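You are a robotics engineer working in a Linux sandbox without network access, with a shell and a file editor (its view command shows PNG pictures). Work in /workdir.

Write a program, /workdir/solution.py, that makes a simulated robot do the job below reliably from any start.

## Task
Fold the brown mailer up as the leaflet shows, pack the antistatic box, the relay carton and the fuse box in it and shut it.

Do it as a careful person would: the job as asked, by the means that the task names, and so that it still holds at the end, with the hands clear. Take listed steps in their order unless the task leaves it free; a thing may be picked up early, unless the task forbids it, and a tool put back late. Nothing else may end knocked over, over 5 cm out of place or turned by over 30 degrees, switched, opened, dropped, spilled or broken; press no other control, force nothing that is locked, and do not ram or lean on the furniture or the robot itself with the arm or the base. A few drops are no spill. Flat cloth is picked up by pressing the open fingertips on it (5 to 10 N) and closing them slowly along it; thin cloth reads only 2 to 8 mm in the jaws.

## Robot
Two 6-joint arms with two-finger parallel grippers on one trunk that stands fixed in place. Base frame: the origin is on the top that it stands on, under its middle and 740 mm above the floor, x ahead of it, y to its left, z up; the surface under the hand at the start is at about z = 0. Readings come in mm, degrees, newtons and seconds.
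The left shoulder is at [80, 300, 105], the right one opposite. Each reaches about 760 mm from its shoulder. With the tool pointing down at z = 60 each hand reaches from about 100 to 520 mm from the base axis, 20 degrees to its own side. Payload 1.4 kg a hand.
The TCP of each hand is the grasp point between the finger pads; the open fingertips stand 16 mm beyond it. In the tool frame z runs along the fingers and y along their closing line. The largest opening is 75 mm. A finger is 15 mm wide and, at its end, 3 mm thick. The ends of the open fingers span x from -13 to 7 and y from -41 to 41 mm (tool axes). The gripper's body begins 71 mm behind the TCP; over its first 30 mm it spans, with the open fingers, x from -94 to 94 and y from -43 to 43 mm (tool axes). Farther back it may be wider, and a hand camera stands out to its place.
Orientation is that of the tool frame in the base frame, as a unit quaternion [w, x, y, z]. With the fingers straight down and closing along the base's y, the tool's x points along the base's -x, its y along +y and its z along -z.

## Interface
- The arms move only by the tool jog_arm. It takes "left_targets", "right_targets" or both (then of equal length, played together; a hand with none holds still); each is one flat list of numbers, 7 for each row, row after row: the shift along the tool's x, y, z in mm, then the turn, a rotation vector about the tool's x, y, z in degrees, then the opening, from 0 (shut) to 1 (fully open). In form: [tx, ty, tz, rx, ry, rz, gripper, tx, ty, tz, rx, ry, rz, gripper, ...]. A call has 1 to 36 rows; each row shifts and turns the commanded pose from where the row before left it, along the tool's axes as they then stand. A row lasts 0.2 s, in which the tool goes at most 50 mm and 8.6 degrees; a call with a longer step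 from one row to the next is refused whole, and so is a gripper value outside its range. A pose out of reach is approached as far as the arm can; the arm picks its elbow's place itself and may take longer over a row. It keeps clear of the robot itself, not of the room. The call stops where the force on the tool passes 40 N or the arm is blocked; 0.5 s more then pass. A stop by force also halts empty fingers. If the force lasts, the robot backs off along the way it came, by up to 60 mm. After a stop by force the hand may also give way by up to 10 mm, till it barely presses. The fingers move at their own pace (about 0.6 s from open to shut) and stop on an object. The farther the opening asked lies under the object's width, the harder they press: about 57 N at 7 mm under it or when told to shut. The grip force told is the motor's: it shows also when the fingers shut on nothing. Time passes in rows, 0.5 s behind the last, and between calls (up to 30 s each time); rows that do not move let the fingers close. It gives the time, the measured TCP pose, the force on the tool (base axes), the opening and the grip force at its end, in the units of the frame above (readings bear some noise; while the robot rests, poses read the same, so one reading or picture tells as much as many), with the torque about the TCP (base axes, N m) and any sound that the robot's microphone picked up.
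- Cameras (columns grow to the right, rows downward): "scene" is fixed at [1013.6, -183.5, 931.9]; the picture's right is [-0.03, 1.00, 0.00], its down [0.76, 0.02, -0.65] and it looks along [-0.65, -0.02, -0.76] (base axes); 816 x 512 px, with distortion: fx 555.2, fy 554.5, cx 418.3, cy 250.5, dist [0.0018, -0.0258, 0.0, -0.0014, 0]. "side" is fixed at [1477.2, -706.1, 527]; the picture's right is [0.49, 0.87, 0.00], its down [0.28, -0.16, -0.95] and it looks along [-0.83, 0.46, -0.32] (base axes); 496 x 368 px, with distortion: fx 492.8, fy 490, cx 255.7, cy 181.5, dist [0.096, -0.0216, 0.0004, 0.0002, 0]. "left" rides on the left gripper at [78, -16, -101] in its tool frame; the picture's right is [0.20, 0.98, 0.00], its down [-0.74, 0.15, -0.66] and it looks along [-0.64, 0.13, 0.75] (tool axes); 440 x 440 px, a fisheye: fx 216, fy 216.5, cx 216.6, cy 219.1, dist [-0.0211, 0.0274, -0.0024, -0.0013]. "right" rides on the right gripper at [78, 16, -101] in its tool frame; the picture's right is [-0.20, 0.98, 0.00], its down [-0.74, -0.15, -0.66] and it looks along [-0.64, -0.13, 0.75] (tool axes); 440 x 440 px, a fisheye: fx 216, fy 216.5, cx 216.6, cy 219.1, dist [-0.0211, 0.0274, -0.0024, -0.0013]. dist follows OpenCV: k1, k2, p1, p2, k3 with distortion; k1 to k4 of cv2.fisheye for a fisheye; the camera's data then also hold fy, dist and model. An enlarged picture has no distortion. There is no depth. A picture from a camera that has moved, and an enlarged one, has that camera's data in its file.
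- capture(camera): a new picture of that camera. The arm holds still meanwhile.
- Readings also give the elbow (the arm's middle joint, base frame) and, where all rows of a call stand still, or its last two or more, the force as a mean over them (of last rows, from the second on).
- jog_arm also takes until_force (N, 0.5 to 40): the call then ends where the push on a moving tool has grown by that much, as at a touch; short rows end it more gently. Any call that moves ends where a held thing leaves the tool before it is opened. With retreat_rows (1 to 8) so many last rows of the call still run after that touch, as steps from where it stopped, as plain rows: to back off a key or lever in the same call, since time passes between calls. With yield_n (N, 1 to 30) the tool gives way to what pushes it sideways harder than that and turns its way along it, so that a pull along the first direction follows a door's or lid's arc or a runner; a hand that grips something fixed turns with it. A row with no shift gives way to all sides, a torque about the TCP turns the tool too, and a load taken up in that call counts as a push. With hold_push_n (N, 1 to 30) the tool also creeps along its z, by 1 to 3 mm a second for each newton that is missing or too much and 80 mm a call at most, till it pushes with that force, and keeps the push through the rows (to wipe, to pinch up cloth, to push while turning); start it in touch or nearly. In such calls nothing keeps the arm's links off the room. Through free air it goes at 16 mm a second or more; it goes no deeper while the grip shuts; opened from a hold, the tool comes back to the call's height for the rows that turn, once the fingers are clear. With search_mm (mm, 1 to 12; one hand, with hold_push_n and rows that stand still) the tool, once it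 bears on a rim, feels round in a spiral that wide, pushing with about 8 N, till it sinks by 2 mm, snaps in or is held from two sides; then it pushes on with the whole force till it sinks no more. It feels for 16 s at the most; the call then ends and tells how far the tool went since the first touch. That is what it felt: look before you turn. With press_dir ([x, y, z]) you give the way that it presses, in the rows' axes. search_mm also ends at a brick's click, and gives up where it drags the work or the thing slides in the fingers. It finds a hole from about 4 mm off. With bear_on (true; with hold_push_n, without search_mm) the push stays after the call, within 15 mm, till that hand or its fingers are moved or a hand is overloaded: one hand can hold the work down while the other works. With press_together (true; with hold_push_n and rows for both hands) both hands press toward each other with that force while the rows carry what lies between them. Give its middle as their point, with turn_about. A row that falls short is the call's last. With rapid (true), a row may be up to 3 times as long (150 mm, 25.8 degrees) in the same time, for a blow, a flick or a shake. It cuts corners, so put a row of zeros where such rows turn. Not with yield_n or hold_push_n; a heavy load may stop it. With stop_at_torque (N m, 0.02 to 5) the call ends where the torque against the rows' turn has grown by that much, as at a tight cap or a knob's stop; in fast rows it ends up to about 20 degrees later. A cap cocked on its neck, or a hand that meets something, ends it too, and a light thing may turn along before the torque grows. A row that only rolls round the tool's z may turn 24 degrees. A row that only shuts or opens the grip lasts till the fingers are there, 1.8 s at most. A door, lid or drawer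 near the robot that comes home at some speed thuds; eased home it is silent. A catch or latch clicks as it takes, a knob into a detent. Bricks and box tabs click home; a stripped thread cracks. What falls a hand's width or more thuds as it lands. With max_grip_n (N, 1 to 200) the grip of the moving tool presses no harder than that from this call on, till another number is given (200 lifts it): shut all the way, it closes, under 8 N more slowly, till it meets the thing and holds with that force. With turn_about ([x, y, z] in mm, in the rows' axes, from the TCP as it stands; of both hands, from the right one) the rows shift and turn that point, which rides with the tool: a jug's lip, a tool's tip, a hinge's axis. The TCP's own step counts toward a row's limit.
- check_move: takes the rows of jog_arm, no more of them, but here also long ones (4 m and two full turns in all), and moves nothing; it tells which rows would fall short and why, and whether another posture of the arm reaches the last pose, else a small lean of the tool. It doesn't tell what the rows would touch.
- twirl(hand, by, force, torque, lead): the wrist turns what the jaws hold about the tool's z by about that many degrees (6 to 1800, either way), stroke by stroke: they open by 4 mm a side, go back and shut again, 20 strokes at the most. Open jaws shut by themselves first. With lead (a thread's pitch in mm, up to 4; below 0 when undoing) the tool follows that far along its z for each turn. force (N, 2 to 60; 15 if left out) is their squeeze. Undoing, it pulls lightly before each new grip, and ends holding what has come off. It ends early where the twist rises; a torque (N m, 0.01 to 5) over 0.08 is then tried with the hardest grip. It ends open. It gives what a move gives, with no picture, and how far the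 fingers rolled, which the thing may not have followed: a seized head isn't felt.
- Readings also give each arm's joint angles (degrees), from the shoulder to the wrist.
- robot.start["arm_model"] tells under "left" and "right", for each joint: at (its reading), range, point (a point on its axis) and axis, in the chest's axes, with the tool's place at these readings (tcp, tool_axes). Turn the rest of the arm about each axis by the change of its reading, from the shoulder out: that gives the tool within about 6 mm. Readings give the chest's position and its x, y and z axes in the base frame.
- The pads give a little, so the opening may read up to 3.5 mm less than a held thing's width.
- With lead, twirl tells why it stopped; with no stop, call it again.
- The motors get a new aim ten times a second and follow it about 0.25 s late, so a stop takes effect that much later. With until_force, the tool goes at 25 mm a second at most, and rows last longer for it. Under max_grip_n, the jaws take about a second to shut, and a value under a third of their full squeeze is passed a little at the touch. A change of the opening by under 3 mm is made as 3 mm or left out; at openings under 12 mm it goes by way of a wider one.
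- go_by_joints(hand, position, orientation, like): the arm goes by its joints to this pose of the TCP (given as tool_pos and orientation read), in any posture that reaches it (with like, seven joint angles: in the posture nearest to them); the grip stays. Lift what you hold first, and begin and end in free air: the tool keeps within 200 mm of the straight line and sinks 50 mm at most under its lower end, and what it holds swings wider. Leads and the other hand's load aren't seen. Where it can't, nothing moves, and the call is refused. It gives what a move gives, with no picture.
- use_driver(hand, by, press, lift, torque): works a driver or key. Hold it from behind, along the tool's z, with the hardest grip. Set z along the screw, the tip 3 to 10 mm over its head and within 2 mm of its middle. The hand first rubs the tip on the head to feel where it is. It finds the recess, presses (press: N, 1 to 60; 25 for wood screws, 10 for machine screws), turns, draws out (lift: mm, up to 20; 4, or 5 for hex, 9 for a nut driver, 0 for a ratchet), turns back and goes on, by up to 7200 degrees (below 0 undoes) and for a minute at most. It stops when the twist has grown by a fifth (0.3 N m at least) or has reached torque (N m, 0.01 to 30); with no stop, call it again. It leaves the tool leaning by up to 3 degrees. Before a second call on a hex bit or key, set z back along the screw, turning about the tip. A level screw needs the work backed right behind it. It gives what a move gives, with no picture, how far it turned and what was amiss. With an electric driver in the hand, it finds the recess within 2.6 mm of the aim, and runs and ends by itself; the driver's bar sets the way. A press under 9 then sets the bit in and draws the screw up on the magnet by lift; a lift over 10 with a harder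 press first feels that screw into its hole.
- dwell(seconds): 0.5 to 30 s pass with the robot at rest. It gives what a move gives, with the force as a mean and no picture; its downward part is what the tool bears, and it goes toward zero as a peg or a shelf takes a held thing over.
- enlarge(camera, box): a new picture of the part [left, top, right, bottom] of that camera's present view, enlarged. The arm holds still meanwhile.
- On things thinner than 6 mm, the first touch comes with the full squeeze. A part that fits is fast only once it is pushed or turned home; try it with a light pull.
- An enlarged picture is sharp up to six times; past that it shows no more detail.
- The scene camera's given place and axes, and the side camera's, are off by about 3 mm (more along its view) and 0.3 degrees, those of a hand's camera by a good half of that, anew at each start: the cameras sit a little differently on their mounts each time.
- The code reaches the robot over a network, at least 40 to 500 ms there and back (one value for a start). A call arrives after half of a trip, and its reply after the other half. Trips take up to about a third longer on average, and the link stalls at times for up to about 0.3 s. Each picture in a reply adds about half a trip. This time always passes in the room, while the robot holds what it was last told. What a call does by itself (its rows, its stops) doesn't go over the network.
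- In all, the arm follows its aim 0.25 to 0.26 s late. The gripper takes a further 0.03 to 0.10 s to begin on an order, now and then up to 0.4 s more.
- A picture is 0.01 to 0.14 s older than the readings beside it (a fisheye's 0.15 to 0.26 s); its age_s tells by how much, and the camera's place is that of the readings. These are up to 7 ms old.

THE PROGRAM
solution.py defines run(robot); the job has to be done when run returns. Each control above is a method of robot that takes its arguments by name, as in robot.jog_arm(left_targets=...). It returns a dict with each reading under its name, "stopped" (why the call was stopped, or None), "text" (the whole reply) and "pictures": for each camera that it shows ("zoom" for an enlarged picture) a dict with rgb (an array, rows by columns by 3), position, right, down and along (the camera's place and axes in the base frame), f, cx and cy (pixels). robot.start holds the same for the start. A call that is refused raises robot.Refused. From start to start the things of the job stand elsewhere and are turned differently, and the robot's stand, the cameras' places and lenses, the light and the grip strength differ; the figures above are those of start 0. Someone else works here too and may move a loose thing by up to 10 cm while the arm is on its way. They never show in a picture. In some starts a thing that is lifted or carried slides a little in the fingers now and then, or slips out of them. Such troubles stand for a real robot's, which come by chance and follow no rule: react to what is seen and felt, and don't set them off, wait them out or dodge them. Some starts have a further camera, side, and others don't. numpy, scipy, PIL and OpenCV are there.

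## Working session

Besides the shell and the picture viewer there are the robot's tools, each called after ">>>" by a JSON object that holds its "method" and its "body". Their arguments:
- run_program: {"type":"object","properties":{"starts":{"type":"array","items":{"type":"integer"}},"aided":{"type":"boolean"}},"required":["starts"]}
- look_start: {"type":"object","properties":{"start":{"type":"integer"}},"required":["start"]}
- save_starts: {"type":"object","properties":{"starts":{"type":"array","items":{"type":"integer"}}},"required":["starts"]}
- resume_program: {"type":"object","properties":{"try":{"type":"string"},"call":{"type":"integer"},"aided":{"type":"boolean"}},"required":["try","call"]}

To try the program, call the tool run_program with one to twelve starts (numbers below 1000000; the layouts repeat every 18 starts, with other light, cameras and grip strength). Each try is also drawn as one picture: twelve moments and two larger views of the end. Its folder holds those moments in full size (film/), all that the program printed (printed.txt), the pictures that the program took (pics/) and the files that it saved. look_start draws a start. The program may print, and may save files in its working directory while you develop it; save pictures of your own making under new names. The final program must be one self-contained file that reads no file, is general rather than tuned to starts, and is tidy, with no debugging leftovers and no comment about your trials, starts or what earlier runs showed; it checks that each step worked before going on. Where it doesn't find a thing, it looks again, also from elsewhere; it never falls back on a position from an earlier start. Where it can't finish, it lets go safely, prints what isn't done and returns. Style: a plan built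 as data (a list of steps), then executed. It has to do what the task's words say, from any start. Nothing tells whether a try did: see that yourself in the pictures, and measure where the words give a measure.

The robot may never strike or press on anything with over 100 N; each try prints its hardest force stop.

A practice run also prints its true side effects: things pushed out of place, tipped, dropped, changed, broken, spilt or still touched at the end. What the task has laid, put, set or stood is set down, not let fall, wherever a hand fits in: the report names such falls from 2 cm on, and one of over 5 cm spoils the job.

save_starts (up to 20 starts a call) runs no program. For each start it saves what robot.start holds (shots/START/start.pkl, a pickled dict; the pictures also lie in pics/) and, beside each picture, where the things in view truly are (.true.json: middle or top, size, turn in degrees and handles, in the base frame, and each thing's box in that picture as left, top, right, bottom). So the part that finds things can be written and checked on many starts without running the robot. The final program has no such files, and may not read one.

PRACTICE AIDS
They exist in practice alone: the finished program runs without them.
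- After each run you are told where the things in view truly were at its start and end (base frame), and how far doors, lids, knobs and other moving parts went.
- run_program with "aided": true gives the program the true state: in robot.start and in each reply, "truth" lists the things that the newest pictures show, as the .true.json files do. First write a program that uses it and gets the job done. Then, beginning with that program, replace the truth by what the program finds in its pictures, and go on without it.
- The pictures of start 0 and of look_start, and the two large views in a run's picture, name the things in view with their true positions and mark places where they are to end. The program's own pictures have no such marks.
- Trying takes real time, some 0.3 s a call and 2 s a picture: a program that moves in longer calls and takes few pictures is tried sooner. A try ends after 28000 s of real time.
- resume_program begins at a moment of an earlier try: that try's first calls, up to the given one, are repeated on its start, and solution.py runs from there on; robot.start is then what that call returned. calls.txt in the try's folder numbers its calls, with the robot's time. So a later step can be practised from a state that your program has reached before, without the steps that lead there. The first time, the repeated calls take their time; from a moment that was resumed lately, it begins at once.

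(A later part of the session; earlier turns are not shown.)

```bash
cd /workdir; grep -h "NOTE.*stopped" runs/065_start*/out.txt | grep -v "left the tool" | cut -c1-110 | wc -l; for s in 18 19 20 22 23 24 26 27 28 29; do awk -v s=$s '/^#/{st=$1} /^   \./{last=$2" "$3" "$4} /NOTE.*stopped/{print s, st, "after", last, $2,$6,$7,$8,$10,$11,$12}' runs/065_start$s/out.txt; done | cut -c1-100; sed -n 157,160p runs/065_start26/calls.txt | cut -c1-300
```

```text
21
18 #12 after over 45 c259 c278 6 (right hand): force on the
18 #12 after in c305 l(92,-5,20) c306 1 (right hand): force on the
19 #12 after over 45 c306 c325 5 (left hand): force on the
19 #12 after in c371 r(93,-7,17) c372 1 (left hand): force on the
20 #3 after pry down c104 c105 1 (left hand): force on the
22 #12 after over 45 c313 c332 5 (right hand): force on the
22 #12 after down c366 l(106,-7,13) c368 3 (right hand): force on the
23 #12 after over 45 c309 c328 6 (right hand): force on the
23 #12 after down c369 l(106,-8,18) c371 3 (right hand): force on the
24 #23 after down 71 c666 c679 8 (left hand): force on the
24 #23 after down 71 c666 c697 2 (left hand): force on the
24 #23 after down 71 c666 c711 18 (left hand): force on the
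24 #23 after down 71 c666 c729 7 (left hand): arm was blocked
26 #6 after pry shut c159 c160 3 (right hand): force on the
27 #3 after pry down c94 c95 1 (right hand): force on the
27 #12 after over 45 c299 c314 18 (right hand): force on the
27 #12 after over 45 c347 c366 6 (right hand): force on the
28 #12 after over 45 c312 c331 6 (left hand): force on the
28 #12 after over 45 c367 c386 5 (left hand): force on the
28 #12 after in c462 r(91,-10,19) c463 1 (left hand): force on the
29 #6 after pry 10 c213 c214 3 (right hand): force on the
157 274.6 s jog_arm
158 277.4 s jog_arm
159 284.0 s jog_arm
160 285.6 s jog_arm
```

```bash
cd /workdir; for s in 18 22 23 27 28 19; do echo "== $s"; awk '/^#12/{p=1} p&&/^ look/{print; exit} p' runs/065_start$s/out.txt | grep -v ' \. slide\|raise [1-7]\|^#\|NOTE' | cut -c1-170 | sed -E 's/ F[0-9.,-]*\/([0-9.-]*),[0-9.-]*,([0-9.-]*) / B(\1,\2) /; s/ [lr]\([0-9,-]*\)//'; done
```

```text
== 18
   . in c235 e(6,0,-4) o0.0 g42 I+=9 t+=9 O+=7 (-0.3,0.7,0.2)
   . raise 95 c241 e(-0,-0,-2) o0.0 g41 I+=6 FE+=90 t+=7 O+=90 (-0.3,0.7,0.2)
   . again c244 e(5,1,-2) o31.7 g0 B(99.0,83.1) I+=6 FE+=107 t+=11 O+=93 BE+=111 (-0.3,0.7,0.2)
   . over 81 c245 e(0,0,-0) o32.0 g0 B(93.8,79.9) I+=9 FE+=113 t+=27 O+=93 BE+=120 (-0.3,0.7,0.2)
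   . over 76 c246 e(-1,0,-1) o32.2 g1 B(89.2,73.8) I+=9 FE+=112 t+=52 O+=93 BE+=120 (-0.3,0.7,0.2)
   . over 69 c247 e(-0,0,0) o32.2 g2 B(88.0,68.3) I+=9 FE+=107 t+=74 O+=93 BE+=111 (-0.3,0.7,0.2)
   . over 58 c248 e(-0,0,10) o32.2 g1 B(87.7,67.6) I+=9 FE+=108 t+=75 O+=93 BE+=111 (-0.3,0.7,0.2)
   . over 45 c249 e(5,1,22) o32.0 g0 B(86.6,67.3) I+=11 FE+=108 t+=75 O+=93 BE+=111 (-0.3,0.7,0.2)
   . over 76 c251 e(2,0,-3) o32.2 g2 B(90.4,72.0) I+=7 FE+=94 t+=67 O+=91 BE+=94 (-0.3,0.7,0.2)
   . over 69 c252 e(1,-0,2) o32.5 g2 B(90.3,69.8) I+=9 FE+=94 t+=71 O+=91 BE+=94 (-0.3,0.7,0.2)
   . over 58 c253 e(-0,-0,9) o32.5 g2 B(90.1,67.0) I+=14 FE+=95 t+=77 O+=91 BE+=95 (-0.3,0.7,0.2)
   . over 45 c254 e(2,0,17) o32.0 g1 B(86.1,61.8) I+=31 FE+=95 t+=82 O+=91 BE+=95 (-0.3,0.7,0.2)
   . over 76 c256 e(4,1,-8) o32.2 g2 B(93.0,66.5) I+=22 FE+=90 t+=83 F=85 O+=79 (-0.3,0.7,0.2)
   . over 69 c257 e(3,1,-2) o32.5 g2 B(94.8,66.0) I+=23 FE+=88 t+=83 F=85 O+=78 (-0.3,0.7,0.2)
   . over 58 c258 e(-0,1,7) o32.5 g3 B(94.6,64.4) I+=25 FE+=90 t+=82 F=85 O+=79 (-0.3,0.7,0.2)
   . over 45 c259 e(-9,2,15) o32.5 g2 B(79.7,60.5) I+=25 FE+=111 t+=81 F=89 O+=91 BE+=113 B=89 (-0.3,0.7,0.2)
roll a side wall over and lock it: the inner wall doesn't go down
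 look14 0.77 t=544 M=(345,-62,87) moved(-26.9,19.3,-2.7) err(0.4,-0.2,0.1) O+=51[50] t+=32[46] I+=30[14] FE+=81[80] BE+=91[90]
== 22
   . in c289 e(4,-3,-0) o0.0 g35 O+=3 t+=14 I+=14 (-0.2,1.9,0.1)
   . raise 95 c295 e(-4,-0,1) o0.0 g36 FE+=93 O+=91 t+=9 I+=7 BE+=96 (-1.2,1.8,0.1)
   . again c298 e(0,1,2) o31.7 g0 B(94.1,86.5) FE+=106 O+=95 t+=14 I+=9 BE+=136 (-1.2,1.8,0.1)
   . over 81 c299 e(-3,1,1) o32.0 g0 B(84.9,80.6) FE+=110 O+=96 t+=38 I+=10 BE+=146 (-1.2,1.8,0.1)
   . over 76 c300 e(2,0,1) o32.0 g0 B(82.6,76.2) FE+=111 O+=96 t+=50 I+=10 BE+=146 (-1.2,1.8,0.1)
   . over 69 c301 e(1,-0,7) o32.3 g0 B(82.5,75.1) FE+=112 O+=96 t+=52 I+=12 BE+=147 (-1.2,1.8,0.1)
   . over 58 c302 e(-1,-0,16) o32.3 g1 B(82.2,73.6) FE+=113 O+=96 t+=52 I+=14 BE+=148 (-1.2,1.8,0.1)
   . over 45 c303 e(4,0,28) o31.7 g0 B(80.6,72.8) FE+=115 O+=97 t+=53 I+=17 BE+=149 (-1.2,1.8,0.1)
   . over 76 c305 e(2,-0,1) o32.3 g1 B(84.4,75.9) FE+=105 O+=94 t+=52 I+=13 BE+=125 (-1.2,1.8,0.1)
   . over 69 c306 e(1,-1,7) o32.3 g1 B(84.3,75.0) FE+=106 O+=94 t+=52 I+=15 BE+=131 (-1.2,0.8,0.1)
   . over 58 c307 e(-1,-1,16) o32.3 g1 B(83.8,73.2) FE+=106 O+=94 t+=51 I+=22 BE+=131 (-1.2,0.8,0.1)
   . over 45 c308 e(5,-0,26) o32.0 g0 B(82.9,70.5) FE+=104 O+=94 t+=47 I+=42 BE+=128 (-1.2,0.8,0.1)
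   . over 76 c310 e(2,0,-2) o32.6 g2 B(80.7,72.7) FE+=100 O+=92 t+=51 I+=35 BE+=103 (-1.2,0.8,0.1)
   . over 69 c311 e(1,-0,3) o32.3 g2 B(80.9,70.6) FE+=100 O+=92 t+=50 I+=41 BE+=105 (-1.2,0.8,0.1)
   . over 58 c312 e(-0,-0,11) o32.3 g2 B(80.6,68.0) FE+=100 O+=93 t+=47 I+=49 BE+=110 (-1.2,0.8,0.1)
   . over 45 c313 e(6,-0,21) o32.0 g0 B(80.7,65.6) FE+=99 O+=92 t+=42 I+=64 BE+=108 (-1.2,0.8,0.1)
roll a side wall over and lock it: the inner wall doesn't go down
 look18 0.78 t=560 M=(347,-57,87) moved(-21.2,15.6,-2.0) err(0.3,-0.8,-0.1) O+=53[52] t+=23[28] I+=35[30] FE+=81[82] BE+=88[89]
== 23
   . in c285 e(7,-3,-2) o0.0 g38 O+=3 t+=13 I+=13 (0.4,-0.2,0.3)
   . raise 95 c291 e(-1,0,0) o0.0 g38 BE+=98 FE+=93 O+=91 t+=8 I+=6 (0.4,-0.2,0.3)
   . again c294 e(2,1,1) o32.0 g0 B(96.1,85.6) BE+=137 FE+=105 O+=95 t+=12 I+=8 (0.4,-0.2,0.3)
   . over 81 c295 e(-1,1,1) o32.0 g0 B(89.0,81.4) BE+=148 FE+=109 O+=97 t+=30 I+=10 (0.4,-0.2,0.3)
   . over 76 c296 e(1,1,2) o32.3 g1 B(85.7,77.3) BE+=148 FE+=112 O+=97 t+=46 I+=10 (0.4,-0.2,0.3)
   . over 69 c297 e(1,1,7) o32.3 g1 B(85.4,75.4) BE+=148 FE+=115 O+=97 t+=52 I+=10 (0.4,-0.2,0.3)
   . over 58 c298 e(-1,1,16) o32.3 g1 B(84.7,74.0) BE+=150 FE+=116 O+=97 t+=53 I+=11 (0.4,-0.2,0.3)
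   . over 45 c299 e(4,1,28) o32.0 g0 B(82.9,73.4) BE+=150 FE+=118 O+=98 t+=54 I+=12 (0.4,-0.2,0.3)
   . over 76 c301 e(3,1,2) o32.3 g1 B(87.6,77.5) BE+=137 FE+=108 O+=95 t+=48 I+=9 (0.4,-0.2,0.3)
   . over 69 c302 e(0,1,7) o32.3 g2 B(86.8,74.9) F=73 BE+=138 FE+=111 O+=96 t+=53 I+=9 (0.4,-0.2,0.3)
   . over 58 c303 e(-2,1,16) o32.3 g2 B(85.5,73.8) F=74 BE+=146 FE+=114 O+=96 t+=54 I+=11 (0.4,-0.2,0.3)
   . over 45 c304 e(4,1,28) o32.0 g0 B(83.8,73.0) F=74 BE+=148 FE+=115 O+=97 t+=56 I+=14 (0.4,-0.2,0.3)
   . over 76 c306 e(4,1,1) o32.3 g2 B(88.1,76.0) F=74 BE+=128 FE+=106 O+=94 t+=53 I+=9 (-0.6,-0.3,0.3)
   . over 69 c307 e(1,1,7) o32.3 g2 B(88.5,75.3) F=75 BE+=130 FE+=107 O+=94 t+=53 I+=10 (-0.6,-0.3,0.3)
   . over 58 c308 e(-1,1,17) o32.3 g2 B(88.2,74.2) F=75 BE+=131 FE+=107 O+=94 t+=53 I+=13 (-0.6,-0.3,0.3)
   . over 45 c309 e(5,1,26) o32.0 g0 B(87.4,71.4) F=75 BE+=128 FE+=106 O+=94 t+=48 I+=38 (-0.6,-0.3,0.3)
roll a side wall over and lock it: the inner wall doesn't go down
 look19 0.74 t=591 M=(350,-59,88) moved(-24.9,12.0,-2.1) err(-1.2,-0.6,-0.4) O+=53[52] t+=22[30] I+=25[16] FE+=94[83] BE+=90[89]
== 27
   . in c275 e(8,-2,-2) o0.0 g40 O+=4 t+=12 I+=11 T=0 (-0.6,0.7,-1.0)
   . raise 95 c281 e(-1,-2,0) o0.0 g40 FE+=93 O+=91 t+=8 I+=7 BE+=97 T=0 (-0.6,0.7,-1.0)
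   . again c284 e(4,-1,-1) o32.0 g0 B(97.4,84.0) FE+=104 O+=95 t+=12 I+=7 BE+=139 T=0 (-0.6,0.7,-1.0)
   . over 81 c285 e(-0,-1,1) o32.0 g1 B(91.3,80.7) FE+=108 O+=96 t+=27 I+=9 BE+=148 T=0 (-0.6,0.7,-1.0)
   . over 76 c286 e(1,-1,2) o32.0 g1 B(88.1,76.4) FE+=111 O+=96 t+=45 I+=9 BE+=148 T=0 (-0.6,0.7,-1.0)
   . over 69 c287 e(1,-2,6) o32.3 g1 B(87.5,74.0) FE+=113 O+=96 t+=51 I+=9 BE+=148 T=0 (-0.6,0.7,-1.0)
   . over 58 c288 e(-1,-1,15) o32.3 g1 B(87.1,72.9) FE+=115 O+=96 t+=54 I+=9 BE+=149 T=0 (-0.6,0.7,-1.0)
   . over 45 c289 e(4,-1,28) o32.0 g0 B(84.9,72.6) FE+=117 O+=97 t+=55 I+=11 BE+=150 T=0 (-0.6,0.7,-1.0)
   . over 76 c291 e(3,-1,1) o32.3 g1 B(90.2,76.2) FE+=106 O+=94 t+=49 I+=8 BE+=130 T=0 (-0.6,0.7,-1.0)
   . over 69 c292 e(1,-2,7) o32.3 g2 B(90.3,75.5) FE+=107 O+=95 t+=49 I+=8 BE+=135 T=0 (-0.6,0.7,-1.0)
   . over 58 c293 e(-1,-2,16) o32.3 g2 B(89.4,74.2) FE+=108 F=73 O+=95 t+=49 I+=11 BE+=140 T=0 (-0.6,0.7,-1.0)
   . over 45 c294 e(3,-1,28) o32.0 g0 B(86.9,72.8) FE+=112 F=74 O+=96 t+=54 I+=13 BE+=147 T=0 (-0.6,0.7,-1.0)
   . over 76 c296 e(2,-2,0) o32.3 g1 B(91.2,74.9) FE+=104 F=75 O+=93 t+=56 I+=7 BE+=115 T=0 (-0.6,0.7,-1.0)
   . over 69 c297 e(2,-2,6) o32.3 g2 B(92.0,73.8) FE+=104 F=75 O+=93 t+=56 I+=8 BE+=115 T=0 (-0.6,0.7,-1.0)
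   . over 58 c298 e(-1,-2,16) o32.6 g3 B(91.4,73.4) FE+=104 F=75 O+=93 t+=56 I+=11 BE+=120 T=0 (-0.6,0.7,-1.0)
   . over 45 c299 e(3,-2,28) o32.0 g0 B(89.4,72.9) FE+=106 F=76 O+=94 t+=55 I+=16 BE+=128 T=0 (-0.6,0.7,-1.0)
roll a side wall over and lock it: the inner wall doesn't go down
 look17 0.75 t=539 M=(345,-60,87) moved(-23.8,17.2,-3.1) err(-0.2,-0.5,0.9) O+=54[54] t+=24[30] I+=10[4] FE+=83[84] BE+=94[88]
== 28
   . in c288 e(22,-2,-9) o0.0 g40 I-=16 (2.4,1.2,0.2)
   . raise 95 c294 e(-2,-0,4) o0.0 g40 O-=80 t-=9 I-=27 (2.4,1.2,0.2)
   . again c297 e(3,-1,1) o31.8 g0 B(96.6,86.2) O-=92 BE-=107 FE-=96 t-=8 I-=20 (2.4,1.2,0.2)
   . over 81 c298 e(-0,-1,3) o32.2 g1 B(90.7,83.1) O-=94 BE-=131 FE-=101 t-=14 I-=29 (2.4,1.2,0.2)
   . over 76 c299 e(1,-1,4) o32.2 g2 B(87.5,78.9) O-=94 BE-=134 FE-=103 t-=25 I-=32 (2.4,1.2,0.2)
   . over 69 c300 e(-1,-1,8) o32.5 g2 B(85.9,76.2) O-=94 BE-=133 FE-=104 t-=33 I-=34 (2.4,1.2,0.2)
   . over 58 c301 e(-1,-1,16) o32.5 g2 B(85.2,74.3) O-=94 BE-=135 FE-=104 t-=31 I-=43 (2.4,1.2,0.2)
   . over 45 c302 e(5,-0,27) o31.8 g0 B(84.5,72.3) O-=95 BE-=139 FE-=104 t-=25 I-=60 (2.4,1.2,0.2)
   . over 76 c304 e(2,-1,-1) o32.2 g2 B(88.5,74.4) O-=92 BE-=101 FE-=97 t-=31 I-=53 (2.4,1.2,0.2)
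   . over 69 c305 e(1,-1,5) o32.5 g2 B(88.5,73.0) O-=92 BE-=105 FE-=98 t-=30 I-=57 (2.4,1.2,0.2)
   . over 58 c306 e(-1,-1,14) o32.5 g2 B(87.9,72.1) O-=93 BE-=108 FE-=98 t-=28 I-=62 (2.4,1.2,0.2)
   . over 45 c307 e(3,-0,27) o32.2 g1 B(85.6,71.8) O-=94 BE-=124 FE-=101 t-=28 I-=62 (2.4,1.2,0.2)
   . over 76 c309 e(3,-1,-0) o32.5 g2 B(91.0,74.6) O-=90 FE-=93 t-=29 I-=56 (2.4,1.2,0.2)
   . over 69 c310 e(1,-1,4) o32.5 g3 B(91.5,72.5) O-=90 FE-=94 t-=32 I-=60 (2.4,1.2,0.2)
   . over 58 c311 e(-1,-1,14) o32.5 g3 B(90.6,71.7) O-=91 BE-=93 FE-=95 t-=30 I-=63 (2.4,1.2,0.2)
   . over 45 c312 e(1,-0,26) o32.2 g1 B(86.5,71.0) O-=93 BE-=120 FE-=100 t-=29 I-=64 (2.4,1.2,0.2)
roll a side wall over and lock it: the inner wall doesn't go down
 look18 0.85 t=604 M=(354,54,93) moved(24.7,7.1,3.1) err(-0.7,-1.1,-0.1) O-=54[53] t-=11[15] I-=37[35] FE-=80[84] BE-=71[90]
== 19
   . in c282 e(22,-1,-11) o0.0 g40 I-=14 (-0.2,1.4,0.3)
   . raise 95 c288 e(-1,0,3) o0.0 g40 FE-=88 O-=85 t-=8 I-=22 (-0.2,1.4,0.3)
   . again c291 e(4,0,-1) o31.9 g0 B(98.0,83.8) FE-=101 O-=94 t-=9 I-=19 BE-=127 (-0.2,1.4,0.3)
   . over 81 c292 e(1,0,1) o32.2 g0 B(93.6,81.6) FE-=107 O-=96 t-=16 I-=25 BE-=147 (-0.2,1.4,0.3)
   . over 76 c293 e(1,-0,3) o32.3 g2 B(91.0,78.6) FE-=108 O-=96 t-=30 I-=26 BE-=147 (-0.2,1.4,0.3)
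   . over 69 c294 e(-0,-0,8) o32.4 g2 B(89.8,76.2) FE-=108 O-=96 t-=40 I-=26 BE-=147 (-0.2,1.4,0.3)
   . over 58 c295 e(-2,-0,17) o32.3 g2 B(88.8,75.4) FE-=110 O-=96 t-=41 I-=29 BE-=149 (-0.2,1.4,0.3)
   . over 45 c296 e(5,0,30) o31.9 g0 B(88.0,75.7) FE-=111 O-=96 t-=42 I-=31 BE-=150 (-0.2,1.4,0.3)
   . over 76 c298 e(2,-0,2) o32.3 g2 B(92.0,76.6) FE-=103 O-=93 t-=46 I-=24 BE-=120 (-0.2,1.4,0.3)
   . over 69 c299 e(1,-0,7) o32.5 g2 B(92.2,75.9) FE-=103 O-=94 t-=46 I-=25 BE-=124 (-0.2,1.4,0.3)
   . over 58 c300 e(-1,-0,17) o32.5 g2 B(91.2,75.1) FE-=105 O-=94 t-=45 I-=29 BE-=135 (-0.2,1.4,0.3)
   . over 45 c301 e(5,-0,30) o32.0 g0 B(90.4,75.4) FE-=105 O-=94 t-=44 I-=34 BE-=137 (-0.2,1.4,0.3)
   . over 76 c303 e(2,-0,1) o32.5 g2 B(93.2,76.3) FE-=100 O-=92 t-=48 I-=24 BE-=106 (-0.2,1.4,0.3)
   . over 69 c304 e(1,-1,7) o32.5 g2 B(93.8,75.3) FE-=101 O-=92 t-=50 I-=26 BE-=106 (-0.2,1.4,0.3)
   . over 58 c305 e(-1,-0,16) o32.6 g3 B(93.0,74.5) FE-=102 O-=93 t-=49 I-=30 BE-=114 (-0.2,1.4,0.3)
   . over 45 c306 e(4,0,29) o32.2 g0 B(91.2,74.1) FE-=104 O-=94 t-=49 I-=35 BE-=128 (-0.2,0.4,0.3)
roll a side wall over and lock it: the inner wall doesn't go down
 look18 0.86 t=614 M=(354,61,94) moved(31.2,11.1,3.8) err(0.2,-1.0,-0.5) O-=54[54] t-=13[26] I-=30[16] FE-=80[83] BE-=84[89]
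```

```bash
cd /workdir; ls; wc -l src/*.py; cat solution.py; ls dev
```

```text
dev
out
pics
runs
shots
solution.py
src
start0
  286 src/core.py
  307 src/fold.py
   79 src/hand.py
  465 src/job.py
   96 src/plan.py
   88 src/shape.py
  281 src/sight.py
  212 src/track.py
 1814 total
import sys; sys.path.insert(0,'/workdir/dev')
from tap import *
def run(robot): go(robot,aid=False)
__pycache__
cal1.py
cal2.py
cam.py
core.py
dp.py
dry.py
ed.py
flat.py
geo0.py
gt.py
id1.py
kin.py
lab.py
model.py
montage.py
o.sh
ops.py
rig.py
s1.py
s2.py
s3.py
sim.py
slim.py
src_062
src_065
states.pkl
steps.py
t1.py
t10.py
t11.py
t2.py
t20.py
t21.py
t22.py
t23.py
t24.py
t25.py
t26.py
t3.py
t4.py
t5.py
t6.py
t7.py
t8.py
t9.py
tap.py
vs.py
z.sh
```

```bash
cd /workdir; cat src/core.py src/shape.py
```

```text
from functools import partial
import numpy as np, cv2
from scipy.spatial.transform import Rotation
from scipy.optimize import least_squares
from scipy.ndimage import gaussian_filter1d

HANDS = ("left", "right")
UP = np.array([0.0, 0.0, 1.0])
TIP = np.array([1.5, 0.0, 16.0])             # end of the shut fingers, tool axes
JOINTS = [0, 1, 3, 4, 5, 6]                  # the readings that belong to real joints
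STIFFNESS = np.array([80, 80, 80, 10, 10, 10.0])       # N m / rad
STICTION = np.array([0.16, 0.17, 0.25, 0.24, 0.22, 0.18])   # degrees that a joint trails
MARGIN = np.array([[2, 56, 2, 2, 9, 2.0], [2, 2, 2, 2, 9, 2.0]])     # degrees kept from the joints' ends
TRUNK = [(0 * UP, 70 * UP, 55), (0 * UP, 700 * UP, 25)]


def sin(a): return np.sin(np.radians(a))
def cos(a): return np.cos(np.radians(a))
def unit(v): return np.asarray(v, float) / np.linalg.norm(v)
def wrap(a): return (a + 180) % 360 - 180
def rot(v): return cv2.Rodrigues(np.radians(np.asarray(v, float)))[0]
def rotvec(R): return np.degrees(Rotation.from_matrix(R).as_rotvec())
def apply(T, P): return np.asarray(P, float) @ T[:3, :3].T + T[:3, 3]
def inv(T): return pose(-T[:3, :3].T @ T[:3, 3], T[:3, :3].T)
def place(x, y, yaw): return pose((x, y, 0), rot([0, 0, yaw]))
def bearing(v): return np.degrees(np.arctan2(v[1], v[0]))
def heading(T): return bearing(T[:3, 0])


def pose(p=(0, 0, 0), R=None):
    T = np.eye(4)
    T[:3, 3] = p
    if R is not None:
        T[:3, :3] = R
    return T


def blend(A, B, s):
    turn = rotvec(A[:3, :3].T @ B[:3, :3])
    return pose(A[:3, 3] + s * (B[:3, 3] - A[:3, 3]), A[:3, :3] @ rot(s * turn))


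def axes(z, x):
    z = unit(z)
    x = unit(np.asarray(x, float) - np.dot(x, z) * z)
    return np.c_[x, np.cross(z, x), z]


def lean(toward, tilt, camera):
    """Tool axes: fingers down, camera at azimuth `camera`, then the wrist tilted to azimuth `toward`."""
    return rot(np.array([-sin(toward), cos(toward), 0]) * tilt) @ axes(-UP, (cos(camera), sin(camera), 0))


def at(p, R, tip=TIP):
    """The tool pose with axes R that puts the tool's point `tip` at p."""
    return pose(np.asarray(p, float) - R @ tip, R)


def to_segment(points, a, b):
    """Distances of points from the segment a-b."""
    share = np.clip((points - a) @ (b - a) / ((b - a) @ (b - a) + 1e-9), 0, 1)
    return np.linalg.norm(points - a - share[..., None] * (b - a), axis=-1)


class Failed(Exception):
    """A step did not work."""


class Way:
    """A point of a path: true tool pose, opening (mm), and a force to be put on the point `tip`."""

    def __init__(self, T=None, grip=None, force=None, tip=TIP, straight=True):
        self.T, self.grip, self.force, self.tip, self.straight = T, grip, force, tip, straight


class Arm:
    def __init__(self, name, model, reading):
        self.name = name
        self.zero = np.array(model["at"])[JOINTS]
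        self.limits = np.array(model["range"], float)[JOINTS]
        self.points = np.array(model["point"])[JOINTS] + [0, 0, 105]
        self.axes = np.array([unit(a) for a in np.array(model["axis"])[JOINTS]])
        u, _, v = np.linalg.svd(np.array(model["tool_axes"]).T)
        self.tool = pose(np.array(model["tcp"]) + [0, 0, 105], u @ v)
        self.offset = np.zeros(6)            # true joint angles less the readings
        self.trim = np.zeros(6)
        self.read(reading)
        self.grip, self.way = min(75.0, self.opening), Way()
        self.restart()

    def read(self, r):
        w, x, y, z = r[self.name + "_orientation"]
        self.measured = pose(r[self.name + "_tool_pos"], Rotation.from_quat([x, y, z, w]).as_matrix())
        self.q = np.array(r[self.name + "_joint angles"])[JOINTS]
        self.opening = r[self.name + "_opening"]
        self.squeeze = r[self.name + "_finger_force"]

    def restart(self):
        """The robot has dropped its aim and goes on from where it stands."""
        self.command = self.measured
        self.goal, self.bend, self.drag = self.q + self.offset, np.zeros(6), np.zeros(6)
        self.trim = np.zeros(6)

    def correct(self, offset):
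        self.goal, self.offset = self.goal - self.offset + offset, offset

    def chain(self, q):
        R, t, points, turn_axes = np.eye(3), np.zeros(3), [], []
        for p, a, angle in zip(self.points, self.axes, q - self.zero):
            points.append(R @ p + t)
            turn_axes.append(R @ a)
            Q = rot(a * angle)
            t, R = t + R @ (p - Q @ p), R @ Q
        return pose(t, R) @ self.tool, np.array(points), np.array(turn_axes)

    def fk(self, q):
        return self.chain(q)[0]

    def ik(self, T, q=None, tip=TIP):
        """True joint angles for pose T; at a joint's end the tip's place goes before the tool's turn."""
        low, high = self.limits[:, 0] + self.offset + MARGIN[0], self.limits[:, 1] + self.offset - MARGIN[1]
        q = np.clip(self.goal if q is None else q, low, high)
        for _ in range(60):
            F, P, A = self.chain(q)
            x = apply(F, tip)
            error = np.r_[apply(T, tip) - x, 40 * np.radians(rotvec(T[:3, :3] @ F[:3, :3].T))]
            J = np.vstack([np.cross(A, x - P).T, 40 * A.T])
            for _ in range(2):
                step = np.degrees(np.linalg.solve(J.T @ J + 4 * np.eye(6), J.T @ error))
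                held = ((q <= low) & (step < 0)) | ((q >= high) & (step > 0))
                if not held.any():
                    break
                J[:, held] = 0
            q = np.clip(q + step * min(1, 20 / (np.abs(step).max() + 1e-9)), low, high)
            if np.abs(step).max() < 0.005:
                break
        return q

    def links(self, q):
        """The arm as capsules (end, end, radius): foot, upper arm, then forearm, wrist and gripper."""
        T, P, A = self.chain(q)
        side = 18 if self.name == "right" else -18
        gripper = [((-44, 0, -95), (-44, 0, -150), 33), ((-78, -48, -78), (-78, 48, -78), 20), ((-10, -48, -78), (-10, 48, -78), 20),
                   ((86, side, -110), (-15, 0, -135), 18), ((86, side, -102), (86, side, -116), 22)]
        return [(P[0] * (1, 1, 0), P[0] * (1, 1, 0) + 110 * UP, 52), (P[1], P[2], 36), (P[2], P[3], 42),
                (P[4] - 55 * A[4], P[4] + 35 * A[4], 36)] + [(apply(T, a), apply(T, b), r) for a, b, r in gripper]

    def clearance(self, q):
        """How far (mm) wrist and gripper keep from the arm's own foot and upper arm and from the trunk."""
        links = self.links(q)
        points = np.array([(a, (a + b) / 2, b) for a, b, _ in links[3:]])
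        radii = np.array([[r] for _, _, r in links[3:]])
        return min((to_segment(points, a, b) - radii - r).min() for a, b, r in links[:2] + TRUNK)

    def miss(self, q, T):
        """How far joint angles q leave the tool from pose T, in millimetres and degrees together."""
        D = inv(T) @ self.fk(q)
        return np.linalg.norm(apply(D, TIP) - TIP) + np.linalg.norm(rotvec(D[:3, :3]))

    def posture(self, T, tip=TIP):
        """Joint angles for pose T, found without regard to where the arm is."""
        turn, sense = bearing(T[:3, 3] - self.points[0]), self.axes[0, 2]
        camera = T[:3, 0] - T[2, 0] * (T[:3, 2] - UP) / (T[2, 2] - 1 - 1e-6)
        return self.ik(T, np.array([sense * turn, 15, 70, 60, 90, sense * wrap(180 + turn - bearing(camera))]), tip)

    def solve(self, T, clear=22):
        """Joint angles that reach T clear of the robot itself; None if there are none."""
        q = self.posture(T)
        return q if self.miss(q, T) < 1.5 and self.clearance(q) > clear else None

    def true(self):
        return self.fk(self.q + self.offset) @ inv(self.fk(self.q)) @ self.measured

    def tip(self, tip=TIP):
        return apply(self.true(), tip)

    def yielding(self, q, force, tip):
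        """How far the soft joints give when the point `tip` presses with `force`."""
        if force is None:
            return np.zeros(6)
        T, P, A = self.chain(q)
        return np.degrees(np.cross(A, apply(T, tip) - P) @ np.asarray(force, float) / 1000 / STIFFNESS)

    def pull(self, gain, limit):
        """Trim the aim by a share of what the joints lag."""
        self.trim = np.clip(self.trim + gain * (self.goal - self.offset - self.q), -limit, limit)

    def leg(self, way):
        """The stretch from the present goal to `way`: a function of 0..1 that gives joint angles and their give."""
        knots, start, end = [self.goal], self.bend, self.bend
        if way.T is not None and way.straight:
            shift, A = pose(way.tip), self.fk(self.goal)
            count = int(max(np.linalg.norm(way.T[:3, 3] - A[:3, 3]) / 25, np.linalg.norm(rotvec(A[:3, :3].T @ way.T[:3, :3])) / 12)) + 1
            for i in range(1, count + 1):
                knots.append(self.ik(blend(A @ shift, way.T @ shift, i / count) @ inv(shift), knots[-1], way.tip))
        elif way.T is not None:
            last = min((self.ik(way.T, tip=way.tip), self.posture(way.T, way.tip)), key=lambda q: self.miss(q, way.T))
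            heights = [apply(self.fk(q), TIP)[2] for q in (self.goal, last)]
            for s in np.linspace(0, 1, 7)[1:]:
                q = self.goal + s * (last - self.goal)
                sag = np.interp(s, (0, 1), heights) - apply(self.fk(q), TIP)[2]
                knots.append(self.ik(pose(sag * UP) @ self.fk(q), q) if sag > 1 else q)
        if way.T is not None or way.force is not None:
            end = self.yielding(knots[-1], way.force, way.tip)
        self.grip = self.grip if way.grip is None else way.grip
        self.way = self.way if way.T is None else way
        places = np.linspace(0, 1, len(knots))
        return lambda s: (np.array([np.interp(s, places, joint) for joint in np.transpose(knots)]), start + s * (end - start))

    def row(self, q, bend):
        """The jog row that takes the aim on to the true joint angles q, allowing for give and friction."""
        self.drag = np.clip(self.drag + 0.5 * (q - self.goal), -STICTION, STICTION)
        self.goal, self.bend = q, bend
        aim = q + bend + self.drag + self.trim - self.offset
        aim = self.fk(np.clip(aim, self.limits[:, 0] + 0.5, self.limits[:, 1] - 0.5))
        step, self.command = inv(self.command) @ aim, aim
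        return [*step[:3, 3], *rotvec(step[:3, :3]), self.grip / 75]


class Rig:
    """Moves the two arms through true poses."""

    def __init__(self, robot):
        self.robot, self.heard = robot, ""
        self.arm = {h: Arm(h, robot.start["arm_model"][h], robot.start) for h in HANDS}

    def move(self, speed=200, turn=36, still=0, squeeze=None, **paths):
        """Lead each named hand along its list of Ways, both in step, then wait `still` rows."""
        stopped = self.play(self.rows(paths, speed, turn, still), squeeze)
        for _ in range(4):
            if stopped and "left the tool" in stopped:      # card that springs out of the fingers
                rest = {h: [Way(a.way.T, None, a.way.force, a.way.tip)] for h, a in self.arm.items()}
                stopped = self.play(self.rows(rest, min(speed, 80), turn, still), squeeze)
        if stopped:
            raise Failed("the arm stopped: " + stopped)

    def rows(self, paths, speed, turn, still):
        rows, marks = {h: [] for h in paths}, np.linspace(0, 1, 25)
        for i in range(max(map(len, paths.values()))):
            legs = {h: self.arm[h].leg(path[i] if i < len(path) else Way()) for h, path in paths.items()}
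            time = np.full(24, 1e-3)
            for h, leg in legs.items():
                angles = [sum(leg(s)) for s in marks]
                poses = [self.arm[h].fk(q) for q in angles]
                steps = [inv(A) @ B for A, B in zip(poses, poses[1:])]
                time = np.max([time, [np.linalg.norm(D[:3, 3]) / speed for D in steps],
                               [np.linalg.norm(rotvec(D[:3, :3])) / turn for D in steps],
                               np.abs(np.diff(angles, axis=0)).max(1) / 70], axis=0)
            time = np.r_[0, np.cumsum(time)]
            for s in np.interp(np.linspace(0, time[-1], int(np.ceil(time[-1] / 0.19)) + 1)[1:], time, marks):
                for h, leg in legs.items():
                    rows[h].append(self.arm[h].row(*leg(s)))
        return {h: rows[h] + [[0.0] * 6 + [self.arm[h].grip / 75]] * still for h in rows}

    def play(self, rows, squeeze):
        """Send the rows; returns why the robot stopped, or None."""
        rows = {h: list(r) for h, r in rows.items()}
        while any(rows.values()):
            parts = {h: r[:36] for h, r in rows.items()}
            options = {h + "_targets": [float(x) for row in part for x in row] for h, part in parts.items()}
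            if squeeze is not None:
                options["max_grip_n"] = squeeze
            try:
                reply = self.robot.jog_arm(**options)
            except self.robot.Refused as refusal:
                reply = dict(self.robot.dwell(seconds=0.5), stopped=str(refusal))
            for arm in self.arm.values():
                arm.read(reply)
            self.heard += reply["text"].partition("heard:")[2].partition("\n")[0]
            short = [h for h in HANDS if h + " hand out of reach" in reply["text"]]
            if reply["stopped"] or short:
                for h in HANDS if reply["stopped"] else short:
                    self.arm[h].restart()
                return reply["stopped"] or "out of reach"
            rows = {h: r[36:] for h, r in rows.items()}
        return None

    def settle(self, *hands, within=1.2):
        """In free air: trim the aim until the hands stand where they should."""
        for _ in range(3):
            off = [h for h in hands if np.linalg.norm(self.arm[h].tip() - apply(self.arm[h].fk(self.arm[h].goal), TIP)) > within]
            if not off:
                return
            for h in off:
                self.arm[h].pull(0.8, 1)
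            self.move(still=1, **{h: [Way()] for h in off})
from core import *


# ---------------------------------------------------------------- the mailer
# Its frame: X along the base, +Y toward the lid. A panel is (parent, point on its hinge, way out, outline).

def arc(x, y, radius, first, last, count):
    return [(x + radius * cos(a), y + radius * sin(a)) for a in np.linspace(first, last, count)]


def disc(x, y, radius):
    return np.array(arc(x, y, radius, 0, 330, 12))


def mirrored(points, flip):
    points = np.array(points, float)
    return np.vstack([points, points[::-1] * flip])


PANELS = {
    "base": (None, None, None, mirrored([(108.3, -66.6), (108.3, 66.6)], (-1, 1))),
    "front": ("base", (0, -66.6), (0, -1), mirrored([*arc(0, -134, 11, 60, 0, 2), (105, -134), (105, -66.6)], (-1, 1))),
    "back": ("base", (0, 66.6), (0, 1), mirrored([(105, 66.6), (105, 134.6)], (-1, 1))),
    "lid": ("back", (0, 134.6), (0, 1), mirrored([(97, 134.6), (97, 263.5)], (-1, 1))),
    "tuck": ("lid", (0, 263.5), (0, 1), mirrored([(92.8, 263.5), *arc(70.8, 303.5, 22, 0, 90, 4)], (-1, 1))),
}
for s, k in ((1, "+"), (-1, "-")):
    for name, parent, hinge, outline in (
            ("outer", "base", 108.3, mirrored([(108.3, 68), (176.3, 68)], (1, -1))),
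            ("top", "outer" + k, 176.3, mirrored([(176.3, 63.6), (183, 63.6)], (1, -1))),
            ("inner", "top" + k, 183, mirrored([(183, 63.6), (248, 60)], (1, -1))),
            ("front ear", "front", 105, [(105, -69.5), (105, -132.5), (142, -130), (166, -117), (166, -70)]),
            ("back ear", "back", 105, [(105, 69.5), (105, 132.5), (142, 130), (166, 117), (166, 70)]),
            ("wing", "lid", 97, [(97, 135), (112, 140), (124, 148), (140, 165), (155.4, 190), (155.4, 236), (97, 257)])):
        PANELS[name + k] = (parent, (s * hinge, 0), (s, 0), np.array(outline, float) * (s, 1))

BLANK = mirrored([*arc(0, -134, 11, 90, 0, 4), (105, -134), (105, -132.5), (142, -130), (166, -117), (166, -73),
                  (163, -69.5), (176.3, -68), (176.3, -63.6), (248, -60), (248, -46.5), (250, -45), (250, -25),
                  (248, -23), (248, 23), (250, 25), (250, 45), (248, 46.5), (248, 60), (176.3, 63.6), (176.3, 68),
                  (163, 69.5), (166, 73), (166, 117), (142, 130), (105, 132.5), (105, 134.6), (100, 136), (112, 140),
                  (124, 148), (140, 165), (155.4, 190), (155.4, 236), (97, 257), (97, 263.3), (92.8, 263.3),
                  *arc(70.8, 303.5, 22, 0, 90, 5)], (-1, 1))


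def frame(panel, angles):
    """Takes a panel's points on the flat blank to where they are with the creases at `angles`."""
    parent, hinge, out, _ = PANELS[panel]
    if parent is None:
        return np.eye(4)
    p, R = np.array([*hinge, 1.5]), rot(np.array([out[1], -out[0], 0]) * angles.get(panel, 0))
    return frame(parent, angles) @ pose(p - R @ p, R)


def lifted(points, z=0.0):
    return np.c_[points, np.zeros(len(points)) + z]


def depth(outline, point):
    """How far (mm) a point lies inside an outline; below 0 outside."""
    return cv2.pointPolygonTest(np.asarray(outline, np.float32)[:, :2].copy(), (float(point[0]), float(point[1])), True)


def along(outline, step):
    """Points along an anticlockwise outline, with their outward normals."""
    points, normals = [], []
    for a, b in zip(outline, np.roll(outline, -1, 0)):
        length = np.linalg.norm(b - a)
        if length >= 8:
            t, count = (b - a) / length, max(1, int((length - 3) / step))
            points += [a + (1.5 + (i + 0.5) / count * (length - 3)) * t for i in range(count)]
            normals += [(t[1], -t[0])] * count
    return np.array(points), np.array(normals)


class Item:
    def __init__(self, name, size, tint):
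        self.name, self.size, self.tint = name, np.array(size, float), np.array(tint)
        self.corners = np.array([(x, y, z) for z in (0, 1) for x, y in ((.5, .5), (-.5, .5), (-.5, -.5), (.5, -.5))]) * size
        self.T = None

    def outline(self, T=None):
        return apply(self.T if T is None else T, self.corners[:4])[:, :2]


CARD_TINT = np.array([0.092, -0.073])        # tints are (log red/green, log blue/green), less the table's
ITEMS = {"antistatic box": ((105, 54, 18), (0.30, 0.26)),
         "relay carton": ((70, 45, 18), (-0.50, 0.65)),
         "fuse box": ((56, 36, 17), (0.07, -0.72))}
```

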